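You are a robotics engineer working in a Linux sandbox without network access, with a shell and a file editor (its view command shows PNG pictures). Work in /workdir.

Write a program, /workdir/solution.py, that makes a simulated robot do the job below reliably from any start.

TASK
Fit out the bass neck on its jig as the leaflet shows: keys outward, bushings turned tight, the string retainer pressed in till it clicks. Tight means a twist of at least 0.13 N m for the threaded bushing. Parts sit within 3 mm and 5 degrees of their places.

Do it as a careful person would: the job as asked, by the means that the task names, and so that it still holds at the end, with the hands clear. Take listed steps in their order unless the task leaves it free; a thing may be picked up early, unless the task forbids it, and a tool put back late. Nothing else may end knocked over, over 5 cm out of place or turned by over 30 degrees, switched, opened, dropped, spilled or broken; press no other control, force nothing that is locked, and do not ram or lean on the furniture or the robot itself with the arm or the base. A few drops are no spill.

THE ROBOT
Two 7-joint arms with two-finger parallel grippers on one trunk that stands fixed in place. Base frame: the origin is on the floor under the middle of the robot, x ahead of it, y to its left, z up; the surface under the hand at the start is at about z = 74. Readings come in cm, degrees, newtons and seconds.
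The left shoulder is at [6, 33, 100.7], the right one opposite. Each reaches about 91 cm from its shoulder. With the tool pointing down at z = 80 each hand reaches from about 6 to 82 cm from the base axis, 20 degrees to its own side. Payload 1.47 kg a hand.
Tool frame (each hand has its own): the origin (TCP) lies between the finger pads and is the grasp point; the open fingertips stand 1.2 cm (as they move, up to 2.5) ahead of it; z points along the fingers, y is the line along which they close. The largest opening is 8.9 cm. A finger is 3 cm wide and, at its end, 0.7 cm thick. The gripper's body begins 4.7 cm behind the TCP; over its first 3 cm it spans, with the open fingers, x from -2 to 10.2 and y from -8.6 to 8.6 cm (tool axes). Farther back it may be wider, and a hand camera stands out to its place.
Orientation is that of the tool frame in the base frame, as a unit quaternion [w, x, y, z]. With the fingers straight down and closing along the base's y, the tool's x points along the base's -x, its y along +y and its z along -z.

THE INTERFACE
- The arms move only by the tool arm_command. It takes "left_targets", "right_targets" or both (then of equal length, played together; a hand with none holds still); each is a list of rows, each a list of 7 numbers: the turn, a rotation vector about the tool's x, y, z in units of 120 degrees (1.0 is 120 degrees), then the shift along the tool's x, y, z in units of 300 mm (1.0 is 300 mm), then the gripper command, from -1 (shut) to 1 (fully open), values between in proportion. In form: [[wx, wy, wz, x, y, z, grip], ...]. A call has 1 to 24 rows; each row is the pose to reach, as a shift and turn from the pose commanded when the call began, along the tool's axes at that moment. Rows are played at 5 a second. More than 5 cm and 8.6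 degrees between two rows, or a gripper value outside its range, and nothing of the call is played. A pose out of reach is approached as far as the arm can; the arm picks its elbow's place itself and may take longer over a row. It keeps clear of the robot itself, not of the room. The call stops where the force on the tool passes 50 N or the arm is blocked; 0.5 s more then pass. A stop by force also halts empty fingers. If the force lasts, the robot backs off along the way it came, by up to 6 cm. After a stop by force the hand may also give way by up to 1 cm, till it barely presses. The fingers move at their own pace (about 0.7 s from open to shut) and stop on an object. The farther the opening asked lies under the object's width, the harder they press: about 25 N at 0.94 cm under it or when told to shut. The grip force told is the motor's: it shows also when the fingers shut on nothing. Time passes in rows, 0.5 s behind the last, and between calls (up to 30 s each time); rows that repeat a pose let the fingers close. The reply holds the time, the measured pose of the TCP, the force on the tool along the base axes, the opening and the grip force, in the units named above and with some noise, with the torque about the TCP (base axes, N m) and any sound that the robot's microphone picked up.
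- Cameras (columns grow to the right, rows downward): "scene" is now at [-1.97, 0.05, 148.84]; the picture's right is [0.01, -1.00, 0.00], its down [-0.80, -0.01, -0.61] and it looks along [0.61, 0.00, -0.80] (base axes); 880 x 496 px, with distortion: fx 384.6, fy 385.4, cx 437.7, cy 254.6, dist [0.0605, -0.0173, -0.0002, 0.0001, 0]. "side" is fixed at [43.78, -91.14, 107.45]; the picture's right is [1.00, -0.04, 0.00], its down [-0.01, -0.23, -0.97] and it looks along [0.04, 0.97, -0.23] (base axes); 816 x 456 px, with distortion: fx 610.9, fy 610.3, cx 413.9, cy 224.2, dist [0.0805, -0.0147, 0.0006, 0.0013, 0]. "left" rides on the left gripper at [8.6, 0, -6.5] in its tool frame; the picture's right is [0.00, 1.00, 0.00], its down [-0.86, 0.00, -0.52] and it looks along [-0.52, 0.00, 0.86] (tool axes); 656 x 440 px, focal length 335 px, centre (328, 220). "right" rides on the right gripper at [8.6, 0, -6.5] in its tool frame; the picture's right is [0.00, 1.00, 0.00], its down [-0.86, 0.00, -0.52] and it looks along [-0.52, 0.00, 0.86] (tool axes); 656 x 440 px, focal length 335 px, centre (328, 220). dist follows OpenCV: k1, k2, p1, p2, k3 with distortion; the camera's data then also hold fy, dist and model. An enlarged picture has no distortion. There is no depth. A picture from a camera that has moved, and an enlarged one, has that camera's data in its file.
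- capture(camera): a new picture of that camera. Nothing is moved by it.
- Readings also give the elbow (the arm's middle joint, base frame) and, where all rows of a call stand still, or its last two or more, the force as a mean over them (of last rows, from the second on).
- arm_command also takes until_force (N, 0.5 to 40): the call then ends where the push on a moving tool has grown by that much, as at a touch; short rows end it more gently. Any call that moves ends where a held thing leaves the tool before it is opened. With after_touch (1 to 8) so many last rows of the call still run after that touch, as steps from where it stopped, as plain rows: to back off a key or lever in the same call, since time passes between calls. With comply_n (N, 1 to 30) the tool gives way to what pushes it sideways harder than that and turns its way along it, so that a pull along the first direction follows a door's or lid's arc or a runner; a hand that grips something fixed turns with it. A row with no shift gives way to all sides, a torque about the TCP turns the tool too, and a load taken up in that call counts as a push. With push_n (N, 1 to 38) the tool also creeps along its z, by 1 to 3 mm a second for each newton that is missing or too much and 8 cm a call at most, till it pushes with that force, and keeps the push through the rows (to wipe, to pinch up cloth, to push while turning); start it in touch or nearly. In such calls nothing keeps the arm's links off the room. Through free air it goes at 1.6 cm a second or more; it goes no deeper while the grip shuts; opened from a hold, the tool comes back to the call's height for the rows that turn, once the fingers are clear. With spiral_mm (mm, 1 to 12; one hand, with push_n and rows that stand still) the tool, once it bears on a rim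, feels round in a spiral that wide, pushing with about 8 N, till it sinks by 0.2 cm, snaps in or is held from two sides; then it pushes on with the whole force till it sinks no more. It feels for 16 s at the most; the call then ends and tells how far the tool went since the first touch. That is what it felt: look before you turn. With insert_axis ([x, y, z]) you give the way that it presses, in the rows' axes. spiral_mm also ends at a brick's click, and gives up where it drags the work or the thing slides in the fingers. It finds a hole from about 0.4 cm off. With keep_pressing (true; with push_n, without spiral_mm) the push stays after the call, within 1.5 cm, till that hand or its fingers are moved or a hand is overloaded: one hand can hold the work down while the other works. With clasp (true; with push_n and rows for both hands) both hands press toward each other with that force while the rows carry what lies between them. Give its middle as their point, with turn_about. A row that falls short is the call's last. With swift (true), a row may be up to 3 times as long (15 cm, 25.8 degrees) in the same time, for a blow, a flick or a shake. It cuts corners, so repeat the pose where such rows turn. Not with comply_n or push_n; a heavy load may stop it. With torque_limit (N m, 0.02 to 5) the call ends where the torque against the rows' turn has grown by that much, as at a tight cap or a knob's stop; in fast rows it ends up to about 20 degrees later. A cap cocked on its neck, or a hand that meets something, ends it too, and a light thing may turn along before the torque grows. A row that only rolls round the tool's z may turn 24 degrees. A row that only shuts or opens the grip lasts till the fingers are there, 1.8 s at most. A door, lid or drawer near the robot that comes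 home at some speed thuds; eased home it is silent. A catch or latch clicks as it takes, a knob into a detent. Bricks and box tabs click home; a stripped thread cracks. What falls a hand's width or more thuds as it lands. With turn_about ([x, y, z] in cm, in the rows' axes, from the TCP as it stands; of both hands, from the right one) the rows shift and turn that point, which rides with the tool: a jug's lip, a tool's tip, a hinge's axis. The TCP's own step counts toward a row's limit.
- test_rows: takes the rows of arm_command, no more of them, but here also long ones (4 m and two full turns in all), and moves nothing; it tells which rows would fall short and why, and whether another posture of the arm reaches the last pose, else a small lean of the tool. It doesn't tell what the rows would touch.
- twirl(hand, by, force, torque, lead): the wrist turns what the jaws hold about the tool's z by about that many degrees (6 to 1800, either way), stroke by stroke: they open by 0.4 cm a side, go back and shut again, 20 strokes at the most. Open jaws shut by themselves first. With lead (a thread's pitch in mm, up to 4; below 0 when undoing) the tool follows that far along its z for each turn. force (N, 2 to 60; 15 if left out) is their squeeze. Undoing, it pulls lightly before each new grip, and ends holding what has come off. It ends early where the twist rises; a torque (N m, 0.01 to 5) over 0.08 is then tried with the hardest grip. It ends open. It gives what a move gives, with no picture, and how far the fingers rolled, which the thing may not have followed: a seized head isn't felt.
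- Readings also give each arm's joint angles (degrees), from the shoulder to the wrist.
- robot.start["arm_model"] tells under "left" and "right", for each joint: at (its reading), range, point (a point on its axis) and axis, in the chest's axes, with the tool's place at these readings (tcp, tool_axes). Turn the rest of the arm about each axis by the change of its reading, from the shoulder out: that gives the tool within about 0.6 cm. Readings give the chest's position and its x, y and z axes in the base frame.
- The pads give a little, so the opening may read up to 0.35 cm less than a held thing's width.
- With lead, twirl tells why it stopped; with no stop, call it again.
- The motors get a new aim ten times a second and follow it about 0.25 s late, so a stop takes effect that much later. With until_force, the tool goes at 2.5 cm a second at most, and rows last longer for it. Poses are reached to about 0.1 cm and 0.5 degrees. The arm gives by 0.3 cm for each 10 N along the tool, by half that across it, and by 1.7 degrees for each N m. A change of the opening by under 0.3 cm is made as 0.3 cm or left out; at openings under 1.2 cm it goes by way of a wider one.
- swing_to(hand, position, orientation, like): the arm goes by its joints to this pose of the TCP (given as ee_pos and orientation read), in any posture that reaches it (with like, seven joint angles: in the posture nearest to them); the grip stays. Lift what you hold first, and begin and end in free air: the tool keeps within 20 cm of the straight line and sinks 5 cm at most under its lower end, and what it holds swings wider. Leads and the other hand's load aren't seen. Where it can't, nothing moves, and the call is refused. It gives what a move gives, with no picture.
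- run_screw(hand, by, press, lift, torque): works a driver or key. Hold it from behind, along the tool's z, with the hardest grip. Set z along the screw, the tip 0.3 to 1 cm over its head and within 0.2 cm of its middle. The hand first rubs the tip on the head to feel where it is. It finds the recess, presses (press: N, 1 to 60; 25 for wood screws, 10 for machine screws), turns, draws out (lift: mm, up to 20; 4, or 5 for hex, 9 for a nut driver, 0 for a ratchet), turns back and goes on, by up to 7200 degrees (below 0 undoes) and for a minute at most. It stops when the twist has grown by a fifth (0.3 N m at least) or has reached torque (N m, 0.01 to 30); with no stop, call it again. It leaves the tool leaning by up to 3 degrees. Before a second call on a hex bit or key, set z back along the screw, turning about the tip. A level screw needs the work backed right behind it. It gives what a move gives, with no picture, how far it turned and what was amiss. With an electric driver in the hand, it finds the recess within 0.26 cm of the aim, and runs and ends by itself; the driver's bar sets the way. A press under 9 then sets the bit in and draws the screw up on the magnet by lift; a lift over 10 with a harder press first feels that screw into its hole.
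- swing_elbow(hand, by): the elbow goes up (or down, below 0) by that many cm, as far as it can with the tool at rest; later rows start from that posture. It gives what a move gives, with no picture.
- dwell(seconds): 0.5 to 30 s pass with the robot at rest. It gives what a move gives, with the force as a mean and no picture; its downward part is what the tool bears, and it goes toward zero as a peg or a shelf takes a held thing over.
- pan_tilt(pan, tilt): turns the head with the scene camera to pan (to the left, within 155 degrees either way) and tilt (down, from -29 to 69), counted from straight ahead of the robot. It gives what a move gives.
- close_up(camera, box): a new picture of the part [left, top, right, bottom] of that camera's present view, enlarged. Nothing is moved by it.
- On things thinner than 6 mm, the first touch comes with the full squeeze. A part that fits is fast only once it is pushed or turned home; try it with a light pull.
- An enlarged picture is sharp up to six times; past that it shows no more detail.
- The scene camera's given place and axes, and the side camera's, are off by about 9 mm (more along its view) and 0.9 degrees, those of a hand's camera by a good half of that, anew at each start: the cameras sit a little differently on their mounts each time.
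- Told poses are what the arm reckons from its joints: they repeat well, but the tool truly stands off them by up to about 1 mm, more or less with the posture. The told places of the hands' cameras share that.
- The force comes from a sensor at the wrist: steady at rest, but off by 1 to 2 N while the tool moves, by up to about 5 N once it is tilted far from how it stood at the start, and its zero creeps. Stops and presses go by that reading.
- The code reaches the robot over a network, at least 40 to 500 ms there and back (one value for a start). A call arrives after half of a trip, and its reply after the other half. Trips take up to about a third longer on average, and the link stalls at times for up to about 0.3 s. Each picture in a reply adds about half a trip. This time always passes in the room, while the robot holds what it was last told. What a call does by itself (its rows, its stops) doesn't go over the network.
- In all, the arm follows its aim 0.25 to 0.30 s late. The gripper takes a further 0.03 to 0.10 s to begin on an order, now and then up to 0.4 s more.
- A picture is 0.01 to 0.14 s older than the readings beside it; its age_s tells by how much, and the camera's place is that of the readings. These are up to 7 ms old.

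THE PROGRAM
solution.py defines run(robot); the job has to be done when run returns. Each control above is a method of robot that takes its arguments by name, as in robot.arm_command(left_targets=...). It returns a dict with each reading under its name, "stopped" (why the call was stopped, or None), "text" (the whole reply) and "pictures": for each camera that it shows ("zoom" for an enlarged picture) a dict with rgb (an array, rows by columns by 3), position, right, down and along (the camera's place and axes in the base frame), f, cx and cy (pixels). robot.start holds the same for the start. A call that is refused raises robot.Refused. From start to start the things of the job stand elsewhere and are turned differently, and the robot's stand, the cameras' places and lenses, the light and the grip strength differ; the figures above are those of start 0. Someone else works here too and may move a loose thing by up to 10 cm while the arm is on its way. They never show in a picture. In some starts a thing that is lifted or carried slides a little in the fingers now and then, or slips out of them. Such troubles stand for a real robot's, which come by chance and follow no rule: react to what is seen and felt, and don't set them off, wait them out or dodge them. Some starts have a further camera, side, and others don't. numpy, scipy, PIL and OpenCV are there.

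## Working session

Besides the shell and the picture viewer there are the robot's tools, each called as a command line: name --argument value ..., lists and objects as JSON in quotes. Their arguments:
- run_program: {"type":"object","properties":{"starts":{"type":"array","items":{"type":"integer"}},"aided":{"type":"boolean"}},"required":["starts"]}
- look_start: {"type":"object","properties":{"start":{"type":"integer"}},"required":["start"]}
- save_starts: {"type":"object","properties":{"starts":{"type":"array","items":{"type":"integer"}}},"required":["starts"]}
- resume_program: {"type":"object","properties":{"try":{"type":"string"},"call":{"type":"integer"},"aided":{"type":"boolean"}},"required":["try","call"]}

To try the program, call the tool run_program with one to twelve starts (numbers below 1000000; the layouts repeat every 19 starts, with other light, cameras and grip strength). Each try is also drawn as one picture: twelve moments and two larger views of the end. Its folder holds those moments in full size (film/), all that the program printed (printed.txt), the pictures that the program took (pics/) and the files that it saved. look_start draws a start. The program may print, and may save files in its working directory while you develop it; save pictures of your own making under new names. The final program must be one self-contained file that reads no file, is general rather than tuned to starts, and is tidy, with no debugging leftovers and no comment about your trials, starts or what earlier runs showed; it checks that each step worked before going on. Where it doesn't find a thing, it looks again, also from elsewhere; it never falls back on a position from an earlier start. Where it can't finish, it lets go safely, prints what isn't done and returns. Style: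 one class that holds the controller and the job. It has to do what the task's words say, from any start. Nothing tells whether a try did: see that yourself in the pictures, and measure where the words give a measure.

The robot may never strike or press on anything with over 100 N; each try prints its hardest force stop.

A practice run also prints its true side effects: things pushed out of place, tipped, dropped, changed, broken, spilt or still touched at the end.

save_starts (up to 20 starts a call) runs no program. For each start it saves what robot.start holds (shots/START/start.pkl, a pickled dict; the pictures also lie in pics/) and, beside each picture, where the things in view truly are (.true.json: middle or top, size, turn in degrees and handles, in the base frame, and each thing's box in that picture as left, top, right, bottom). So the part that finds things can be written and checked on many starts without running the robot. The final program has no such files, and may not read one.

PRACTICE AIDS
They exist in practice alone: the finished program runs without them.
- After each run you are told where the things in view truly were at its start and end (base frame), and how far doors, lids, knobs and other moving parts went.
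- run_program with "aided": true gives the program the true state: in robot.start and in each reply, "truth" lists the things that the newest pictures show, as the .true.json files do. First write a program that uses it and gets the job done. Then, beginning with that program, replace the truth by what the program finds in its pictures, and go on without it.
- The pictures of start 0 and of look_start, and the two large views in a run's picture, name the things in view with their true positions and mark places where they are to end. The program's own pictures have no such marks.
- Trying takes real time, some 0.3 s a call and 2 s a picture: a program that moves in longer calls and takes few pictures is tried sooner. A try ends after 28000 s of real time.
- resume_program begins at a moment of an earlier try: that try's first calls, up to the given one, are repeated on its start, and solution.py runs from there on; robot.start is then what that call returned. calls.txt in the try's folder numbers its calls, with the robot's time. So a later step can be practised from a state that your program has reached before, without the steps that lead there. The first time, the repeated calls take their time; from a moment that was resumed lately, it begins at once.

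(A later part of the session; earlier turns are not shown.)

run_program --starts '[63,64,65,66,67,68,69,70,71,72,73,74]'

```text
start 63: the program ran to its end; ended at 1388 s after 402 calls; force stops 0; side effects: none; picture: runs/038_start63/film.png
truly, at the start (base frame, cm): machine head middle [39.8, 15.6, 76.4], turned 24.0 degrees; machine head middle [47.5, 23.6, 76.4], turned -69.0 degrees; machine head middle [44.8, 31.4, 76.4], turned -106.0 degrees; machine head middle [48.6, -7.2, 76.4], turned 128.0 degrees; bass neck middle [74.7, -3.5, 75.0], turned -85.0 degrees; bone nut middle [37.7, -26.1, 74.6], turned -132.0 degrees; threaded bushing middle [43.0, -1.1, 74.8], turned -83.0 degrees; threaded bushing middle [36.1, -38.3, 74.8], turned -58.0 degrees; threaded bushing middle [40.8, -9.1, 74.8], turned 153.0 degrees; threaded bushing middle [48.6, 4.5, 74.8], turned -39.0 degrees; string retainer middle [63.7, -24.4, 74.8], turned -166.0 degrees; bushing board middle [43.3, -27.5, 74.9], turned -90.0 degrees; burnt valve middle [45.8, 49.0, 79.2], turned -90.0 degrees; valve holder middle [45.8, 49.0, 74.9], turned -90.0 degrees; scrap tray middle [60.3, 45.5, 75.5], turned -90.0 degrees; power lead middle [47.5, -51.2, 74.2]
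truly, at the end (base frame, cm): machine head middle [60.9, 13.5, 77.6], turned 89.0 degrees; machine head middle [51.7, 13.6, 77.6], turned -91.0 degrees; machine head middle [51.7, 8.5, 77.6], turned -91.0 degrees; machine head middle [60.9, 8.5, 77.6], turned 89.0 degrees; bass neck middle [56.2, -7.2, 77.6], turned -90.0 degrees; bone nut middle [56.3, 3.8, 78.7], turned -90.0 degrees; threaded bushing middle [58.8, 8.5, 78.0], turned -118.0 degrees; threaded bushing middle [53.8, 8.5, 78.0], turned 3.0 degrees; threaded bushing middle [53.8, 13.5, 78.0], turned -178.0 degrees; threaded bushing middle [58.8, 13.5, 78.0], turned -58.0 degrees; string retainer middle [56.3, 6.1, 78.1], turned -175.0 degrees; burnt valve middle [45.8, 49.0, 79.2], turned -90.0 degrees; valve holder middle [45.8, 49.0, 74.9], turned -90.0 degrees; power lead middle [47.5, -51.2, 74.2]; bushing board middle [43.3, -27.5, 74.9], turned -90.0 degrees; patch lead middle [47.3, -59.7, 74.3]
neck: the neck has moved
bushing 4: the bushing has moved
The neck is fitted out.

start 64: the program ran to its end; ended at 1468 s after 428 calls; force stops 0; side effects: none; picture: runs/038_start64/film.png
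truly, at the start (base frame, cm): machine head middle [60.1, 20.3, 76.4], turned 16.0 degrees; machine head middle [53.3, 2.7, 76.4], turned -1.0 degrees; machine head middle [61.5, -3.1, 76.4], turned 159.0 degrees; machine head middle [60.8, 7.0, 76.4], turned -75.0 degrees; bass neck middle [86.3, -5.7, 75.0], turned -82.0 degrees; bone nut middle [64.4, -22.6, 74.6], turned 70.0 degrees; threaded bushing middle [62.1, 13.3, 74.8], turned 74.0 degrees; threaded bushing middle [53.0, -26.2, 74.8], turned 142.0 degrees; threaded bushing middle [63.6, -9.6, 74.8], turned 151.0 degrees; threaded bushing middle [59.8, -15.6, 75.6], turned 73.0 degrees; string retainer middle [55.8, -6.5, 74.8], turned -100.0 degrees; bushing board middle [58.5, -22.7, 74.9], turned -90.0 degrees
truly, at the end (base frame, cm): machine head middle [75.9, 18.5, 77.6], turned 89.0 degrees; machine head middle [66.7, 13.6, 77.6], turned -91.0 degrees; machine head middle [75.9, 13.5, 77.6], turned 89.0 degrees; machine head middle [66.7, 18.6, 77.6], turned -91.0 degrees; bass neck middle [71.2, -2.2, 77.6], turned -90.0 degrees; bone nut middle [71.2, 8.9, 78.7], turned 90.0 degrees; threaded bushing middle [73.8, 18.5, 78.0], turned 64.0 degrees; threaded bushing middle [68.8, 13.5, 78.0], turned 124.0 degrees; threaded bushing middle [73.8, 13.5, 78.0], turned -176.0 degrees; threaded bushing middle [68.8, 18.5, 78.0], turned 123.0 degrees; string retainer middle [71.3, 11.2, 78.1], turned 180.0 degrees; burnt valve middle [60.8, 54.0, 79.2], turned -90.0 degrees; valve holder middle [60.8, 54.0, 74.9], turned -90.0 degrees; power lead middle [62.5, -46.2, 74.2]; patch lead middle [62.3, -54.7, 74.3]; bushing board middle [58.4, -23.0, 74.9], turned -89.0 degrees
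The neck is fitted out.

start 65: the program ran to its end; ended at 1220 s after 350 calls; force stops 0; side effects: none; picture: runs/038_start65/film.png
truly, at the start (base frame, cm): machine head middle [29.3, 39.5, 76.4], turned 31.0 degrees; machine head middle [27.5, 20.3, 76.4], turned 39.0 degrees; machine head middle [41.6, 26.5, 76.4], turned 71.0 degrees; machine head middle [22.4, -27.3, 76.4], turned 11.0 degrees; bass neck middle [58.6, 9.9, 75.0], turned -85.0 degrees; bone nut middle [47.8, 12.1, 74.6], turned 134.0 degrees; threaded bushing middle [26.5, 7.2, 74.8], turned -16.0 degrees; threaded bushing middle [33.0, 7.4, 74.8], turned -143.0 degrees; threaded bushing middle [34.1, -8.7, 74.8], turned 144.0 degrees; threaded bushing middle [35.4, -28.8, 74.8], turned 38.0 degrees; string retainer middle [51.5, -25.7, 74.8], turned -94.0 degrees; bushing board middle [28.3, -22.5, 74.9], turned -90.0 degrees; leaflet middle [77.7, -6.1, 87.3], turned -90.0 degrees; burnt valve middle [30.8, 54.0, 79.2], turned -90.0 degrees; scrap tray middle [45.3, 50.5, 75.5], turned -90.0 degrees
truly, at the end (base frame, cm): machine head middle [36.7, 18.5, 77.6], turned -91.0 degrees; machine head middle [45.9, 13.5, 77.6], turned 89.0 degrees; machine head middle [45.9, 18.4, 77.6], turned 89.0 degrees; machine head middle [36.7, 13.5, 77.6], turned -91.0 degrees; bass neck middle [41.2, -2.3, 77.6], turned -90.0 degrees; bone nut middle [41.3, 8.8, 78.7], turned 90.0 degrees; threaded bushing middle [43.8, 13.5, 78.0], turned 4.0 degrees; threaded bushing middle [43.8, 18.5, 78.0], turned -176.0 degrees; threaded bushing middle [38.8, 18.5, 78.0], turned 124.0 degrees; threaded bushing middle [38.8, 13.5, 78.0], turned 64.0 degrees; string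 retainer middle [41.2, 11.1, 78.1], turned 179.0 degrees; burnt valve middle [30.8, 54.0, 79.2], turned -90.0 degrees; power lead middle [32.5, -46.2, 74.2]; valve holder middle [30.8, 54.0, 74.9], turned -90.0 degrees; patch lead middle [32.3, -54.8, 74.3]; power plug middle [43.7, -44.1, 74.5], turned 90.0 degrees
The neck is fitted out.

start 66: the program ran to its end; ended at 1394 s after 464 calls; force stops 0; side effects: none; picture: runs/038_start66/film.png
truly, at the start (base frame, cm): machine head middle [40.6, 21.0, 76.4], turned 91.0 degrees; machine head middle [35.3, 31.8, 76.4], turned -71.0 degrees; machine head middle [35.6, 2.1, 76.4], turned -2.0 degrees; machine head middle [41.6, 14.3, 76.4], turned -99.0 degrees; bass neck middle [67.2, 0.2, 75.0], turned -90.0 degrees; bone nut middle [45.3, -20.2, 74.6], turned 21.0 degrees; threaded bushing middle [43.8, -5.3, 74.8], turned 49.0 degrees; threaded bushing middle [58.7, -36.2, 74.8], turned -169.0 degrees; threaded bushing middle [57.5, -16.6, 74.8], turned -36.0 degrees; threaded bushing middle [35.5, -6.1, 74.8], turned -49.0 degrees; string retainer middle [41.9, -10.9, 74.8], turned -90.0 degrees; bushing board middle [38.3, -27.5, 74.9], turned -90.0 degrees; burnt valve middle [40.8, 49.0, 79.2], turned -90.0 degrees; scrap tray middle [55.3, 45.5, 75.5], turned -90.0 degrees; power plug middle [53.7, -49.1, 74.5], turned 90.0 degrees; valve holder middle [40.8, 49.0, 74.9], turned -90.0 degrees
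truly, at the end (base frame, cm): machine head middle [55.9, 13.5, 77.6], turned 89.0 degrees; machine head middle [46.7, 8.6, 77.6], turned -91.0 degrees; machine head middle [55.9, 8.5, 77.6], turned 89.0 degrees; machine head middle [46.7, 13.6, 77.6], turned -91.0 degrees; bass neck middle [51.3, -7.2, 77.6], turned -90.0 degrees; bone nut middle [51.3, 3.8, 78.7], turned 90.0 degrees; threaded bushing middle [53.8, 13.5, 78.0], turned 63.0 degrees; threaded bushing middle [48.8, 8.5, 78.0], turned -176.0 degrees; threaded bushing middle [48.8, 13.5, 78.0], turned 3.0 degrees; threaded bushing middle [53.8, 8.5, 78.0], turned -57.0 degrees; string retainer middle [51.3, 6.1, 78.1], turned 174.0 degrees; burnt valve middle [40.8, 49.0, 79.2], turned -90.0 degrees; valve holder middle [40.8, 49.0, 74.9], turned -90.0 degrees; power lead middle [42.5, -51.2, 74.2]; patch lead middle [42.3, -59.7, 74.3]; bushing board middle [38.3, -27.5, 74.9], turned -90.0 degrees
neck: the neck is not properly in the fingers
The neck is fitted out.

start 67: the program ran to its end; ended at 1196 s after 335 calls; force stops 0; side effects: none; picture: runs/038_start67/film.png
truly, at the start (base frame, cm): machine head middle [49.2, 39.4, 76.4], turned 155.0 degrees; machine head middle [39.3, 30.3, 76.4], turned 45.0 degrees; machine head middle [38.6, 23.2, 76.4], turned 91.0 degrees; machine head middle [34.1, 15.3, 76.4], turned -164.0 degrees; bass neck middle [67.3, 11.4, 75.0], turned -95.0 degrees; bone nut middle [37.2, 5.8, 74.6], turned 72.0 degrees; threaded bushing middle [31.9, 27.2, 74.8], turned -92.0 degrees; threaded bushing middle [58.1, 14.7, 74.8], turned -67.0 degrees; threaded bushing middle [49.5, -21.7, 74.8], turned 160.0 degrees; threaded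 bushing middle [41.0, 11.0, 74.8], turned 89.0 degrees; string retainer middle [46.5, -3.5, 75.0], turned -157.0 degrees; bushing board middle [38.3, -12.5, 74.9], turned -90.0 degrees
truly, at the end (base frame, cm): machine head middle [55.9, 28.5, 77.6], turned 89.0 degrees; machine head middle [46.7, 28.6, 77.6], turned -91.0 degrees; machine head middle [55.9, 23.5, 77.6], turned 89.0 degrees; machine head middle [46.7, 23.6, 77.6], turned -91.0 degrees; bass neck middle [51.2, 7.8, 77.6], turned -90.0 degrees; bone nut middle [51.2, 18.8, 78.7], turned 90.0 degrees; threaded bushing middle [48.8, 28.5, 78.0], turned -116.0 degrees; threaded bushing middle [53.8, 28.5, 78.0], turned -115.0 degrees; threaded bushing middle [48.8, 23.5, 78.0], turned -175.0 degrees; threaded bushing middle [53.8, 23.5, 78.0], turned 66.0 degrees; string retainer middle [51.2, 21.1, 78.1], turned 166.0 degrees; patch lead middle [42.3, -44.7, 74.3]; power lead middle [42.5, -53.4, 74.2]; power lead middle [42.5, -36.2, 74.2]; burnt valve middle [40.8, 64.0, 79.2], turned -90.0 degrees; valve holder middle [40.8, 64.0, 74.9], turned -90.0 degrees
The neck is fitted out.

start 68: the program ran to its end; ended at 1420 s after 418 calls; force stops 0; side effects: none; picture: runs/038_start68/film.png
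truly, at the start (base frame, cm): machine head middle [66.1, 29.6, 76.4], turned 31.0 degrees; machine head middle [57.0, 35.6, 76.4], turned 161.0 degrees; machine head middle [49.1, 33.0, 76.4], turned -70.0 degrees; machine head middle [51.4, 8.2, 76.4], turned 134.0 degrees; bass neck middle [78.3, -4.2, 75.0], turned 83.0 degrees; bone nut middle [43.4, 17.5, 74.6], turned -69.0 degrees; threaded bushing middle [54.1, -11.2, 74.8], turned 115.0 degrees; threaded bushing middle [42.7, -28.1, 74.8], turned 12.0 degrees; threaded bushing middle [68.2, 1.1, 74.8], turned 85.0 degrees; threaded bushing middle [66.4, -31.8, 74.8], turned -163.0 degrees; string retainer middle [43.1, -8.0, 74.8], turned 133.0 degrees; bushing board middle [48.3, -22.5, 74.9], turned -90.0 degrees; burnt valve middle [50.8, 54.0, 79.2], turned -90.0 degrees
truly, at the end (base frame, cm): machine head middle [65.9, 18.4, 77.6], turned 89.0 degrees; machine head middle [56.7, 13.5, 77.6], turned -91.0 degrees; machine head middle [56.7, 18.6, 77.6], turned -92.0 degrees; machine head middle [65.9, 13.5, 77.6], turned 89.0 degrees; bass neck middle [61.3, -2.3, 77.6], turned -90.0 degrees; bone nut middle [61.3, 8.8, 78.7], turned -90.0 degrees; threaded bushing middle [63.8, 13.5, 78.0], turned 127.0 degrees; threaded bushing middle [58.8, 18.5, 78.0], turned 66.0 degrees; threaded bushing middle [63.8, 18.5, 78.0], turned 67.0 degrees; threaded bushing middle [58.8, 13.5, 78.0], turned -114.0 degrees; string retainer middle [61.3, 11.1, 78.1], turned 97.0 degrees; burnt valve middle [50.8, 54.0, 79.2], turned -90.0 degrees; valve holder middle [50.8, 54.0, 74.9], turned -90.0 degrees; power lead middle [52.5, -46.2, 74.2]; patch lead middle [52.3, -54.8, 74.3]; power lead middle [52.5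, -63.4, 74.2]
head 2: the head has moved
retainer: the retainer is not properly in the fingers
retainer: the retainer is not where it was seen
The neck is fitted out.

start 69: the program ran to its end; ended at 2621 s after 806 calls; force stops 0; side effects: bn retainer on the floor; picture: runs/038_start69/film.png
truly, at the start (base frame, cm): machine head middle [56.9, 29.8, 76.4], turned -84.0 degrees; machine head middle [48.6, 11.1, 76.4], turned 119.0 degrees; machine head middle [65.7, 23.5, 76.4], turned -103.0 degrees; machine head middle [47.6, -4.9, 76.4], turned 123.0 degrees; bass neck middle [78.5, 3.2, 75.0], turned -93.0 degrees; bone nut middle [50.9, 3.1, 74.6], turned 159.0 degrees; threaded bushing middle [55.0, -2.2, 74.8], turned 163.0 degrees; threaded bushing middle [43.5, -31.2, 74.8], turned 1.0 degrees; threaded bushing middle [67.4, -22.6, 74.8], turned -138.0 degrees; threaded bushing middle [67.9, -10.1, 74.8], turned 153.0 degrees; string retainer middle [55.7, -19.2, 74.8], turned 11.0 degrees; bushing board middle [48.3, -22.5, 74.9], turned -90.0 degrees; burnt valve middle [50.8, 54.0, 79.2], turned -90.0 degrees; valve holder middle [50.8, 54.0, 74.9], turned -90.0 degrees; scrap tray middle [65.3, 50.5, 75.5], turned -90.0 degrees; power lead middle [52.5, -46.2, 74.2]
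truly, at the end (base frame, cm): machine head middle [56.7, 18.6, 77.6], turned -91.0 degrees; machine head middle [65.9, 13.5, 77.6], turned 89.0 degrees; machine head middle [65.9, 18.5, 77.6], turned 89.0 degrees; machine head middle [56.7, 13.5, 77.6], turned -90.0 degrees; bass neck middle [61.2, -2.2, 77.6], turned -90.0 degrees; bone nut middle [61.3, 8.8, 78.7], turned 90.0 degrees; threaded bushing middle [63.8, 18.5, 78.0], turned 124.0 degrees; threaded bushing middle [58.8, 13.5, 78.0], turned 66.0 degrees; threaded bushing middle [58.8, 18.5, 78.0], turned -116.0 degrees; threaded bushing middle [63.8, 13.5, 78.0], turned -175.0 degrees; string retainer middle [34.4, 45.8, 0.7], turned 108.0 degrees; burnt valve middle [50.8, 54.0, 79.2], turned -90.0 degrees; valve holder middle [50.8, 54.0, 74.9], turned -90.0 degrees; power lead middle [52.5, -46.2, 74.2]; patch lead middle [52.3, -54.7, 74.3]; power lead middle [52.5, -63.4, 74.2]
head 4: the head is not properly in the fingers
retainer: the retainer is not properly in the fingers
retainer: no retainer was found
retainer: no retainer was found
retainer: the retainer is not where it was seen
retainer: no retainer was found
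retainer: the retainer is not where it was seen
retainer: no retainer was found
retainer: the retainer is not where it was seen
retainer: no retainer was found
retainer: no retainer was found
Not done: retainer

start 70: the program ran to its end; ended at 1271 s after 380 calls; force stops 0; side effects: none; picture: runs/038_start70/film.png
truly, at the start (base frame, cm): machine head middle [52.5, 47.1, 76.4], turned -61.0 degrees; machine head middle [47.5, 21.4, 76.4], turned -115.0 degrees; machine head middle [54.1, 3.8, 76.4], turned -88.0 degrees; machine head middle [72.5, -4.0, 76.4], turned 175.0 degrees; bass neck middle [74.3, 26.0, 75.0], turned -93.0 degrees; bone nut middle [60.2, 38.2, 74.6], turned 61.0 degrees; threaded bushing middle [43.8, -19.2, 74.8], turned 93.0 degrees; threaded bushing middle [54.1, -15.5, 74.8], turned 158.0 degrees; threaded bushing middle [47.5, 13.0, 74.8], turned 14.0 degrees; threaded bushing middle [64.8, -19.6, 74.8], turned -168.0 degrees; string retainer middle [55.0, -22.7, 74.8], turned -106.0 degrees; bushing board middle [48.3, -12.5, 74.9], turned -90.0 degrees; power lead middle [52.5, -36.2, 74.2]; power plug middle [63.7, -34.1, 74.5], turned 90.0 degrees; power plug middle [63.7, -38.3, 74.5], turned 90.0 degrees
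truly, at the end (base frame, cm): machine head middle [56.7, 28.6, 77.6], turned -91.0 degrees; machine head middle [65.9, 28.5, 77.6], turned 89.0 degrees; machine head middle [65.9, 23.5, 77.6], turned 90.0 degrees; machine head middle [56.7, 23.5, 77.6], turned -91.0 degrees; bass neck middle [61.2, 7.8, 77.6], turned -90.0 degrees; bone nut middle [61.2, 18.8, 78.7], turned 90.0 degrees; threaded bushing middle [58.8, 23.5, 78.0], turned 126.0 degrees; threaded bushing middle [63.8, 23.5, 78.0], turned -173.0 degrees; threaded bushing middle [63.8, 28.5, 78.0], turned 5.0 degrees; threaded bushing middle [58.8, 28.5, 78.0], turned -114.0 degrees; string retainer middle [61.3, 21.1, 78.1], turned -166.0 degrees; patch lead middle [52.3, -44.7, 74.3]; burnt valve middle [50.8, 64.0, 79.2], turned -90.0 degrees; power lead middle [52.5, -53.4, 74.2]; power lead middle [52.5, -36.2, 74.2]; valve holder middle [50.8, 64.0, 74.9], turned -90.0 degrees
head 2: the head has moved
The neck is fitted out.

start 71: the program ran to its end; ended at 1184 s after 341 calls; force stops 0; side effects: none; picture: runs/038_start71/film.png
truly, at the start (base frame, cm): machine head middle [58.3, 37.5, 76.4], turned 147.0 degrees; machine head middle [49.9, -6.2, 76.4], turned -158.0 degrees; machine head middle [48.6, 24.3, 76.4], turned -74.0 degrees; machine head middle [67.4, 32.1, 76.4], turned 143.0 degrees; bass neck middle [76.1, -2.7, 75.0], turned -83.0 degrees; bone nut middle [53.0, -26.0, 74.6], turned 177.0 degrees; threaded bushing middle [57.9, -34.5, 74.8], turned 21.0 degrees; threaded bushing middle [43.7, -17.0, 74.8], turned 20.0 degrees; threaded bushing middle [54.6, 5.5, 74.8], turned 169.0 degrees; threaded bushing middle [41.5, -25.3, 74.8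], turned -155.0 degrees; string retainer middle [52.8, 9.3, 74.8], turned -13.0 degrees; bushing board middle [48.3, -22.5, 74.9], turned -90.0 degrees; burnt valve middle [50.8, 54.0, 79.2], turned -90.0 degrees; valve holder middle [50.8, 54.0, 74.9], turned -90.0 degrees; power lead middle [52.5, -46.2, 74.2]; scrap tray middle [65.3, 50.5, 75.5], turned -90.0 degrees
truly, at the end (base frame, cm): machine head middle [65.9, 13.5, 77.6], turned 89.0 degrees; machine head middle [56.7, 13.5, 77.6], turned -91.0 degrees; machine head middle [56.7, 18.6, 77.6], turned -91.0 degrees; machine head middle [65.9, 18.5, 77.6], turned 89.0 degrees; bass neck middle [61.3, -2.2, 77.6], turned -90.0 degrees; bone nut middle [61.3, 8.8, 78.7], turned -90.0 degrees; threaded bushing middle [58.8, 13.5, 78.0], turned 69.0 degrees; threaded bushing middle [63.8, 13.5, 78.0], turned 9.0 degrees; threaded bushing middle [63.8, 18.5, 78.0], turned 128.0 degrees; threaded bushing middle [58.8, 18.5, 78.0], turned -112.0 degrees; string retainer middle [61.3, 11.1, 78.1], turned -168.0 degrees; burnt valve middle [50.8, 54.0, 79.2], turned -90.0 degrees; valve holder middle [50.8, 54.0, 74.9], turned -90.0 degrees; power lead middle [52.5, -46.2, 74.2]; patch lead middle [52.3, -54.7, 74.3]; power lead middle [52.5, -63.4, 74.2]
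The neck is fitted out.

start 72: the program ran to its end; ended at 2070 s after 648 calls; force stops 0; side effects: none; picture: runs/038_start72/film.png
truly, at the start (base frame, cm): machine head middle [40.4, 22.5, 76.4], turned 82.0 degrees; machine head middle [37.2, 14.2, 76.4], turned 147.0 degrees; machine head middle [35.7, -1.3, 76.4], turned 108.0 degrees; machine head middle [38.9, 32.7, 76.4], turned 13.0 degrees; bass neck middle [66.1, 2.0, 75.0], turned 103.0 degrees; bone nut middle [43.3, 0.3, 74.6], turned -54.0 degrees; threaded bushing middle [43.7, -23.2, 74.8], turned -125.0 degrees; threaded bushing middle [43.4, -36.6, 74.8], turned 177.0 degrees; threaded bushing middle [40.4, -9.2, 74.8], turned 45.0 degrees; threaded bushing middle [44.3, -13.5, 74.8], turned 132.0 degrees; string retainer middle [45.8, -9.5, 74.8], turned 156.0 degrees; bushing board middle [38.3, -27.5, 74.9], turned -90.0 degrees; power plug middle [53.7, -49.1, 74.5], turned 90.0 degrees; power lead middle [42.5, -51.2, 74.2]; power plug middle [53.7, -53.3, 74.5], turned 90.0 degrees; patch plug middle [54.4, -57.7, 74.6], turned 90.0 degrees
truly, at the end (base frame, cm): machine head middle [55.9, 13.4, 77.6], turned 89.0 degrees; machine head middle [55.9, 8.5, 77.6], turned 89.0 degrees; machine head middle [46.7, 8.5, 77.6], turned -91.0 degrees; machine head middle [46.7, 13.6, 77.6], turned -91.0 degrees; bass neck middle [51.3, -7.3, 77.6], turned -90.0 degrees; bone nut middle [51.4, 3.8, 78.7], turned -90.0 degrees; threaded bushing middle [48.8, 13.5, 78.0], turned -111.0 degrees; threaded bushing middle [48.8, 8.5, 78.0], turned -111.0 degrees; threaded bushing middle [53.8, 13.5, 78.0], turned 128.0 degrees; threaded bushing middle [53.8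, 8.5, 78.0], turned 129.0 degrees; string retainer middle [51.3, 6.1, 78.1], turned -58.0 degrees; burnt valve middle [40.8, 49.0, 79.2], turned -90.0 degrees; valve holder middle [40.8, 49.0, 74.9], turned -90.0 degrees; power lead middle [42.5, -51.2, 74.2]; patch lead middle [42.3, -59.8, 74.3]; bushing board middle [38.3, -27.5, 74.9], turned -90.0 degrees
bushing 1: the bushing is not properly in the fingers
bushing 1: the bushing could not be handed over
bushing 1: the bushing is not properly in the fingers
bushing 1: the bushing could not be handed over
bushing 1: the bushing could not be handed over
bushing 1: the bushing could not be handed over
bushing 4: the bushing is not properly in the fingers
retainer: the retainer is not properly in the fingers
retainer: the retainer is not properly in the fingers
The neck is fitted out.

start 73: the program ran to its end; ended at 1221 s after 354 calls; force stops 0; side effects: none; picture: runs/038_start73/film.png
truly, at the start (base frame, cm): machine head middle [48.4, 30.3, 76.4], turned -43.0 degrees; machine head middle [47.3, 7.4, 76.4], turned -15.0 degrees; machine head middle [41.2, -4.8, 76.4], turned -12.0 degrees; machine head middle [39.7, 3.1, 76.4], turned 70.0 degrees; bass neck middle [71.3, -3.0, 75.0], turned -94.0 degrees; bone nut middle [62.4, -33.9, 74.6], turned 73.0 degrees; threaded bushing middle [43.3, -12.5, 74.8], turned 116.0 degrees; threaded bushing middle [47.6, -13.1, 74.8], turned 105.0 degrees; threaded bushing middle [48.5, -0.1, 74.8], turned 19.0 degrees; threaded bushing middle [52.1, -40.3, 74.8], turned -109.0 degrees; string retainer middle [49.8, -34.6, 74.8], turned 56.0 degrees; bushing board middle [43.3, -27.5, 74.9], turned -90.0 degrees; burnt valve middle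 [45.8, 49.0, 79.2], turned -90.0 degrees; valve holder middle [45.8, 49.0, 74.9], turned -90.0 degrees
truly, at the end (base frame, cm): machine head middle [51.7, 13.6, 77.6], turned -91.0 degrees; machine head middle [60.9, 13.5, 77.6], turned 89.0 degrees; machine head middle [51.7, 8.6, 77.6], turned -90.0 degrees; machine head middle [60.9, 8.5, 77.6], turned 89.0 degrees; bass neck middle [56.2, -7.2, 77.6], turned -90.0 degrees; bone nut middle [56.2, 3.8, 78.7], turned 90.0 degrees; threaded bushing middle [53.8, 13.5, 78.0], turned 122.0 degrees; threaded bushing middle [58.8, 8.5, 78.0], turned 124.0 degrees; threaded bushing middle [58.8, 13.5, 78.0], turned 4.0 degrees; threaded bushing middle [53.8, 8.6, 78.0], turned -116.0 degrees; string retainer middle [56.3, 6.1, 78.1], turned 180.0 degrees; burnt valve middle [45.8, 49.0, 79.2], turned -90.0 degrees; valve holder middle [45.8, 49.0, 74.9], turned -90.0 degrees; power lead middle [47.5, -51.2, 74.2]; bushing board middle [43.3, -27.5, 74.9], turned -90.0 degrees; patch lead middle [47.3, -59.7, 74.3]
The neck is fitted out.

start 74: the program ran to its end; ended at 1645 s after 527 calls; force stops 0; side effects: none; picture: runs/038_start74/film.png
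truly, at the start (base frame, cm): machine head middle [38.0, 17.6, 76.4], turned -2.0 degrees; machine head middle [38.0, 33.4, 76.4], turned 74.0 degrees; machine head middle [51.6, 28.1, 76.4], turned 69.0 degrees; machine head middle [36.6, -2.9, 76.4], turned 59.0 degrees; bass neck middle [62.7, 11.3, 75.0], turned -87.0 degrees; bone nut middle [42.0, 11.5, 74.6], turned 15.0 degrees; threaded bushing middle [59.5, -16.8, 74.8], turned 60.0 degrees; threaded bushing middle [45.3, -25.3, 74.8], turned 136.0 degrees; threaded bushing middle [61.7, -28.0, 74.8], turned 135.0 degrees; threaded bushing middle [44.6, 3.4, 74.8], turned -99.0 degrees; string retainer middle [32.1, -26.4, 74.8], turned 47.0 degrees; bushing board middle [38.3, -22.5, 74.9], turned -90.0 degrees; power plug middle [53.7, -44.1, 74.5], turned 90.0 degrees; power lead middle [42.5, -46.2, 74.2]; power plug middle [53.7, -48.3, 74.5], turned 90.0 degrees; leaflet middle [81.2, -10.8, 87.3], turned -88.0 degrees
truly, at the end (base frame, cm): machine head middle [55.9, 13.5, 77.6], turned 89.0 degrees; machine head middle [46.7, 18.6, 77.6], turned -91.0 degrees; machine head middle [55.9, 18.5, 77.6], turned 89.0 degrees; machine head middle [46.7, 13.6, 77.6], turned -90.0 degrees; bass neck middle [51.2, -2.2, 77.6], turned -90.0 degrees; bone nut middle [51.3, 8.8, 78.7], turned 90.0 degrees; threaded bushing middle [53.8, 13.5, 78.0], turned 125.0 degrees; threaded bushing middle [48.8, 18.5, 78.0], turned 125.0 degrees; threaded bushing middle [48.8, 13.6, 78.0], turned -175.0 degrees; threaded bushing middle [53.8, 18.5, 78.0], turned -115.0 degrees; string retainer middle [46.6, 6.1, 74.6], turned 171.0 degrees; burnt valve middle [40.8, 54.0, 79.2], turned -90.0 degrees; power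 lead middle [42.5, -46.2, 74.2]; valve holder middle [40.8, 54.0, 74.9], turned -90.0 degrees; patch lead middle [42.3, -54.7, 74.3]; power lead middle [42.5, -63.4, 74.2]
head 4: the head has moved
retainer: the retainer is not properly in the fingers
retainer: neither hand can get at the retainer
retainer: neither hand can get at the retainer
retainer: neither hand can get at the retainer
retainer: neither hand can get at the retainer
retainer: neither hand can get at the retainer
retainer: neither hand can get at the retainer
retainer: neither hand can get at the retainer
retainer: neither hand can get at the retainer
retainer: neither hand can get at the retainer
Not done: retainer
```

```bash
cd /workdir; cat runs/038_start69/printed.txt; sed -n '330,470p' runs/038_start69/calls.txt | awk '{printf "%s %s %s | ", $1,$2,$4} END {print ""}'; ls runs/038_start69/pics | wc -l; ls runs/038_start69/pics | grep png | sed -n '100,140p' | tr '\n' ' '
```

```text
head 4: the head is not properly in the fingers
retainer: the retainer is not properly in the fingers
retainer: no retainer was found
retainer: no retainer was found
retainer: the retainer is not where it was seen
retainer: no retainer was found
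retainer: the retainer is not where it was seen
retainer: no retainer was found
retainer: the retainer is not where it was seen
retainer: no retainer was found
retainer: no retainer was found
Not done: retainer
330 1270.2 close_up | 331 1274.0 swing_to | 332 1274.3 close_up | 333 1279.1 swing_to | 334 1280.7 arm_command | 335 1281.0 close_up | 336 1283.8 arm_command | 337 1285.3 arm_command | 338 1286.7 arm_command | 339 1290.2 arm_command | 340 1290.5 close_up | 341 1292.0 arm_command | 342 1294.1 arm_command | 343 1295.6 arm_command | 344 1296.8 arm_command | 345 1298.2 arm_command | 346 1299.7 arm_command | 347 1305.3 arm_command | 348 1306.6 arm_command | 349 1308.0 arm_command | 350 1308.3 close_up | 351 1310.1 arm_command | 352 1313.4 swing_to | 353 1317.2 swing_to | 354 1317.4 close_up | 355 1321.2 swing_to | 356 1321.4 close_up | 357 1324.9 swing_to | 358 1326.3 arm_command | 359 1326.6 close_up | 360 1329.5 arm_command | 361 1330.9 arm_command | 362 1332.4 arm_command | 363 1336.1 arm_command | 364 1337.3 arm_command | 365 1339.9 arm_command | 366 1341.4 arm_command | 367 1343.0 arm_command | 368 1345.8 swing_to | 369 1346.1 close_up | 370 1350.0 swing_to | 371 1350.2 close_up | 372 1352.7 swing_to | 373 1354.1 arm_command | 374 1354.4 close_up | 375 1357.2 arm_command | 376 1358.9 arm_command | 377 1360.4 arm_command | 378 1362.7 arm_command | 379 1368.3 arm_command | 380 1370.2 arm_command | 381 1371.6 arm_command | 382 1375.6 swing_to | 383 1375.8 close_up | 384 1377.7 arm_command | 385 1377.9 close_up | 386 1380.2 arm_command | 387 1381.6 arm_command | 388 1383.1 arm_command | 389 1384.7 arm_command | 390 1388.5 swing_to | 391 1388.7 close_up | 392 1391.4 arm_command | 393 1392.9 arm_command | 394 1394.2 arm_command | 395 1396.6 swing_to | 396 1396.8 capture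 | 397 1399.8 swing_to | 398 1400.0 capture | 399 1402.8 swing_to | 400 1403.1 capture | 401 1407.3 swing_to | 402 1410.7 swing_to | 403 1410.9 capture | 404 1412.9 swing_to | 405 1413.2 capture | 406 1423.7 swing_to | 407 1424.0 capture | 408 1426.9 swing_to | 409 1427.1 capture | 410 1431.1 swing_to | 411 1435.0 swing_to | 412 1435.3 capture | 413 1438.5 swing_to | 414 1438.8 capture | 415 1442.0 swing_to | 416 1442.3 capture | 417 1476.9 swing_to | 418 1480.5 swing_to | 419 1480.8 close_up | 420 1484.2 swing_to | 421 1484.5 close_up | 422 1487.9 swing_to | 423 1488.2 close_up | 424 1491.5 swing_to | 425 1491.8 close_up | 426 1495.2 swing_to | 427 1495.5 close_up | 428 1501.5 swing_to | 429 1501.8 close_up | 430 1503.9 swing_to | 431 1504.2 close_up | 432 1507.8 swing_to | 433 1508.0 close_up | 434 1518.1 swing_to | 435 1518.3 close_up | 436 1520.5 swing_to | 437 1520.8 close_up | 438 1524.4 swing_to | 439 1524.7 close_up | 440 1534.9 swing_to | 441 1537.2 swing_to | 442 1537.5 close_up | 443 1539.9 swing_to | 444 1540.2 close_up | 445 1543.9 swing_to | 446 1544.1 close_up | 447 1556.0 swing_to | 448 1556.2 close_up | 449 1559.7 swing_to | 450 1560.0 close_up | 451 1563.6 swing_to | 452 1563.9 close_up | 453 1574.0 swing_to | 454 1574.3 capture | 455 1576.6 swing_to | 456 1576.9 capture | 457 1578.8 swing_to | 458 1579.1 capture | 459 1583.3 swing_to | 460 1586.7 swing_to | 461 1587.0 capture | 462 1589.1 swing_to | 463 1589.4 capture | 464 1599.6 swing_to | 465 1599.9 capture | 466 1602.7 swing_to | 467 1603.0 capture | 468 1607.1 swing_to | 469 1610.9 swing_to | 470 1611.2 capture | 
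598
389_zoom.png 399_zoom.png 403_zoom.png 405_zoom.png 408_zoom.png 419_zoom.png 421_zoom.png 424_zoom.png 433_zoom.png 435_zoom.png 441_zoom.png 446_left.png 449_left.png 451_left.png 454_right.png 456_right.png 458_right.png 460_right.png 463_left.png 465_left.png 467_left.png 471_zoom.png 473_zoom.png 475_zoom.png 477_zoom.png 479_zoom.png 481_zoom.png 483_zoom.png 485_zoom.png 487_zoom.png 489_zoom.png 491_zoom.png 494_zoom.png 496_zoom.png 498_zoom.png 501_zoom.png 503_zoom.png 505_zoom.png 507_left.png 509_left.png 511_left.png 
```

```bash
cd /workdir; ls dev; cat dev/log.py; cat dev/data.py; cat lg
```

```text
bias.pkl
cal.py
cal2.py
chk.py
collect.py
colour_unused.py
data.py
det.py
det2.py
dimfit.py
e.py
edit.py
fake.py
headfit.py
headfit2.py
headviews.pkl
log.py
ly.pkl
ov.py
s1.py
sv.py
t1.py
t10.py
t11.py
t12.py
t13.py
t14.py
t15.py
t16.py
t17.py
t18.py
t19.py
t2.py
t20.py
t21.py
t3.py
t4.py
t5.py
t6.py
t7.py
t8.py
t9.py
t_any.py
t_any2.py
t_b.py
t_bias.py
t_bias2.py
t_bias3.py
t_bias4.py
t_cam.py
t_col.py
t_cov.py
t_drag.py
t_drag2.py
t_drag3.py
t_fing.py
t_inspect.py
t_jig.py
t_jig2.py
t_ly.py
t_ly2.py
t_ly3.py
t_mount.py
t_mount2.py
t_mount3.py
t_nutoff.py
t_open.py
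t_path.py
t_reach.py
t_rec.py
t_self.py
t_sight.py
t_sv.py
t_sv2.py
t_sv3.py
t_sv4.py
t_sv5.py
t_tries.py
x1.py
x_basin.py
x_drag.py
x_drop.py
x_nut.py
x_par.py
x_right.py
x_sweep.py
x_tight.py
x_tight2.py
x_tight3.py


# ---- dev hooks
import pickle, time, os, sys, traceback
np.set_printoptions(precision=2, suppress=True, linewidth=200)
DEV = SimpleNamespace(n=0, pic=0, f=None, truth={})
_call, _refine, _look = NeckFitter.call, refine, NeckFitter.look
def call(self, control, **a):
    DEV.f = self; DEV.n += 1
    r = _call(self, control, **a)
    for t in r.get('truth', []): DEV.truth[(t['name'], tuple(t['centre']))] = t
    if control in ('capture', 'close_up'): return r
    h = a.get('hand') or ('left' if 'left_targets' in a else 'right')
    T = self.tool(h)
    o = {k: v for k, v in a.items() if k not in ('left_targets', 'right_targets', 'hand', 'position', 'orientation', 'like')}
    import sys
    who = '<'.join(sys._getframe(i).f_code.co_name for i in (2, 3, 4) if sys._getframe(i - 1).f_code.co_name != 'run' and sys._getframe(i).f_code.co_name not in ('send','w')) if True else ''
    print('#%d %.0fs %s %s %s n=%d' % (DEV.n, r['time'], who, control[:5], h[0], len(a.get(h + '_targets', []))), o or '', T[:3, 3], 'yaw %.1f tilt %.1f w %.2f' % (yaw_of(T), angle(T[:3, 2], [0, 0, -1]), r[h + '_width']), 'F', r[h + '_contact_force'],
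          'q', np.round(r[h + '_joint angles']).astype(int).tolist(), 'M', r[h + '_wrist_torque'], (r['stopped'] or '').replace('the force on the tool changed by as much as was asked','TOUCH').split('; the commanded pose')[0])
    extra = [l for l in r['text'].split('\n') if not l.startswith(('time', 'left_', 'right_', 'chest', 'head pan', 'truth')) and len(l) < 500 and l.strip() and l.strip() != str(r['stopped']).strip()]
    ks = [k for k in r if not k.startswith(('left_', 'right_', 'left joints', 'right joints', 'stopped in', 'stops so far')) and k not in ('time', 'stopped', 'text', 'pictures', 'truth', 'chest position', 'chest axes', 'head pan, tilt')]
    if ks: print('    ', {k: r[k] for k in ks})
    return r
def look(self, hand, point=None, span=None):
    v = _look(self, hand, point, span); DEV.pic += 1; v.n = DEV.n
    d = dict(vars(v)); del d['soft']; pickle.dump(d, open('v%03d.pkl' % DEV.n, 'wb'))
    return v
def note(tag, who, views, kind, frame, fit, spread, reach, others, axes):
    T = fit.pose
    d = between(frame, T) if axes is None else np.r_[(inv(axes) @ T)[:3, 3] - (inv(axes) @ frame)[:3, 3], axes[:3, :3].T @ frame[:3, :3] @ between(frame, T)[3:]]
    print('  ', tag, who, kind, [v.n for v in views], 'sup %.2f ev %.0f' % (fit.support, fit.evidence), T[:3, 3], 'yaw %.1f tilt %.0f' % (yaw_of(T), tilt_of(T)), 'd', d)
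    pickle.dump(dict(who=who, kind=kind, frame=frame, T=T, spread=spread, reach=reach, others=others, axes=axes, views=[v.n for v in views]), open('f%03d_%s_%d.pkl' % (DEV.n, kind, len([f for f in os.listdir('.') if f.startswith('f%03d_' % DEV.n)])), 'wb'))
def refine(views, kind, frame, spread=ON_TABLE, reach=0.3, others=(), axes=None, sway=0.0):
    fit = _refine(views, kind, frame, spread, reach, others, axes, sway)
    who = sys._getframe(1).f_code.co_name
    if who not in ('<genexpr>', '<listcomp>'): note('fit', who, views, kind, frame, fit, spread, reach, others, axes)
    return fit
NeckFitter.call, NeckFitter.look = call, look
_best = best_fit
def best_fit(views, kind, starts, spread, reach, others=(), axes=None, sway=0.0):
    fit = _best(views, kind, starts, spread, reach, others, axes, sway)
    note('best', sys._getframe(1).f_code.co_name, views, kind, starts[0], fit, spread, reach, others, axes)
    return fit
_take, _sight = NeckFitter.take, NeckFitter.sight_held
def take(self, thing, plan):
    def p():
        t = time.time(); g = plan(); T = thing.pose @ g.hold
        print('   plan', thing.kind, g.use, g.hand, 'w %.1f o %.1f' % (g.width, g.opening), 'lean %.0f roll %.0f' % (angle(T[:3, 2], [0, 0, -1]), np.degrees(np.arcsin(T[2, 1]))), 'to', g.goal[:3, 3], 'tilt %.0f' % tilt_of(g.goal), '%.1fs' % (time.time() - t)); return g
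    return _take(self, thing, p)
def sight_held(self, hand):
    before = self.held[hand].pose; v = _sight(self, hand); after = self.held[hand].pose; d = after[:3, 3] - before[:3, 3]; r = before[:3, :3] @ between(before, after)[3:]
    if norm(d) > .2 or norm(r) > 2: print('   SLID', d, r)
    return v
NeckFitter.take, NeckFitter.sight_held = take, sight_held
def dump(f):
    pickle.dump(dict(mount=f.mount, jig=f.jig, things=f.things, held=f.held, opening=f.opening, fitted=f.fitted, surveyed=f.surveyed), open('state%03d.pkl' % DEV.n, 'wb'))
def wrapm(name):
    fn = getattr(NeckFitter, name, None)
    if fn is None: return
    def w(self, *a, **k):
        dump(self); print('==', name, a, 'call', DEV.n)
        out = fn(self, *a, **k)
        if name == 'survey': print('   things', [(t.kind, t.pose[:2, 3].round(1).tolist(), round(yaw_of(t.pose))) for t in self.things if not t.fixed])
        if name == 'find_jig': print('   jig', [(J[:2, 3], round(float(yaw_of(J)), 2), between(CAMERA_MOUNT, self.mount[h])) for h, J in self.jig.items()])
        return out
    setattr(NeckFitter, name, w)
for _n in ('find_jig', 'survey', 'fit_head', 'fit_neck', 'start_bushing', 'tighten_bushing', 'fit_nut', 'fit_retainer'): wrapm(_n)
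def wrapr(name):
    fn = getattr(NeckFitter, name)
    def w(self, *a, **k):
        out = fn(self, *a, **k); print('   ->', name, np.round(out, 3)); return out
    setattr(NeckFitter, name, w)
for _n in ('press', 'lower'): wrapr(_n)
_run = run
def run(robot):
    import sys, io
    real = sys.stdout; sys.stdout = open('log.txt', 'w', buffering=1); t = time.time()
    try: (globals().get('dev_run') or _run)(robot)
    except Exception: traceback.print_exc(file=sys.stdout)
    finally: sys.stdout.close(); sys.stdout = real
    L = open('log.txt').read().split('\n')
    print('real %.0fs' % (time.time() - t), '|'.join(l[:90] for l in L if l and not l.startswith(('#', '  ', '==', 'Traceb')))[-400:])
def restore(robot, path):
    f = NeckFitter(robot); s = pickle.load(open(path, 'rb')); vars(f).update(s); DEV.n = int(path[-7:-4]); return f
import sys; sys.path.insert(0,'/workdir')
from lib import *
import pickle,time,glob,os
np.set_printoptions(precision=2,suppress=True,linewidth=200)
def mk(v):
    v=SimpleNamespace(**v); v.soft=cv2.GaussianBlur(np.sqrt(v.rgb.astype(np.float32)), (0, 0), 0.9); return v
def load(f):
    d=pickle.load(open(f,'rb')); d['V']={k:mk(v) for k,v in d['V'].items()}; return d
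def tile(ims,f,cols=3,w=656):
    ims=[cv2.resize(i,(w,int(w*i.shape[0]/i.shape[1])),interpolation=cv2.INTER_AREA) for i in ims]
    h=max(i.shape[0] for i in ims); ims=[np.pad(i,((0,h-i.shape[0]),(0,0),(0,0))) for i in ims]
    while len(ims)%cols: ims.append(0*ims[0])
    cv2.imwrite(f,np.vstack([np.hstack(ims[i:i+cols]) for i in range(0,len(ims),cols)])[...,::-1])
def draw(v,kind,T,im=None,others=(),col=(255,0,0),r=10):
    im=v.rgb.copy() if im is None else im; sh=SHAPES[kind]
    s=outline_from(sh,apply(inv(T),v.camera[:3,3])); s[s]=in_sight(v,apply(T,sh.points[s]),others)
    for p in project(v,apply(inv(v.camera)@T,sh.points[s])): cv2.circle(im,(int(p[0]*16),int(p[1]*16)),r,col,-1,cv2.LINE_AA,4)
    return im
NAMES={'machine head':'head','threaded bushing':'bushing','bone nut':'nut','string retainer':'retainer','bass neck':'neck','bushing board':'board'}
def true_pose(t):
    k=NAMES[t['name']]; x,y,z=t['centre']; T=pose(x,y,t['foot_top_z'][0],t['yaw'])
    if k=='head': T=T@pose(0,2.15)
    if k=='neck': T=T@pose(-18.25)
    if k=='retainer': T=pose(x,y,z,t['yaw'])
    return k,T
def full(f):
    d=load(f); c=pickle.load(open(f.replace('data','cal'),'rb'))
    for v in d['V'].values(): v.camera=v.tool@(c['ml'] if v.hand=='left' else c['mr'])
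    d['J']=c['J']; d['true']=[true_pose(t) for t in d['T'] if t['name'] in NAMES]
    return d
#!/bin/sh
# lg RUN[:start] [from-pattern] : compact log
R=$(echo $1 | cut -d: -f1); S=$(echo $1: | cut -d: -f2); [ -z "$S" ] && S='*'
cat /workdir/runs/$(printf %03d $R)_start$S/log.txt | sed -n "/${2:-.}/,\$p" | grep -v "swing<travel\|swing<park\|<rise\|genexpr\|move<travel" | sed 's/ arm_c//; s/ q \[.*\] M \[[^]]*\]//; s/stopped in row \([0-9]*\) ([a-z]* hand): /r\1 /; s/until_force/uf/; s/  */ /g; s/-0\. /0 /g; s/ 0\. / 0 /g' | cut -c1-${3:-200}
```

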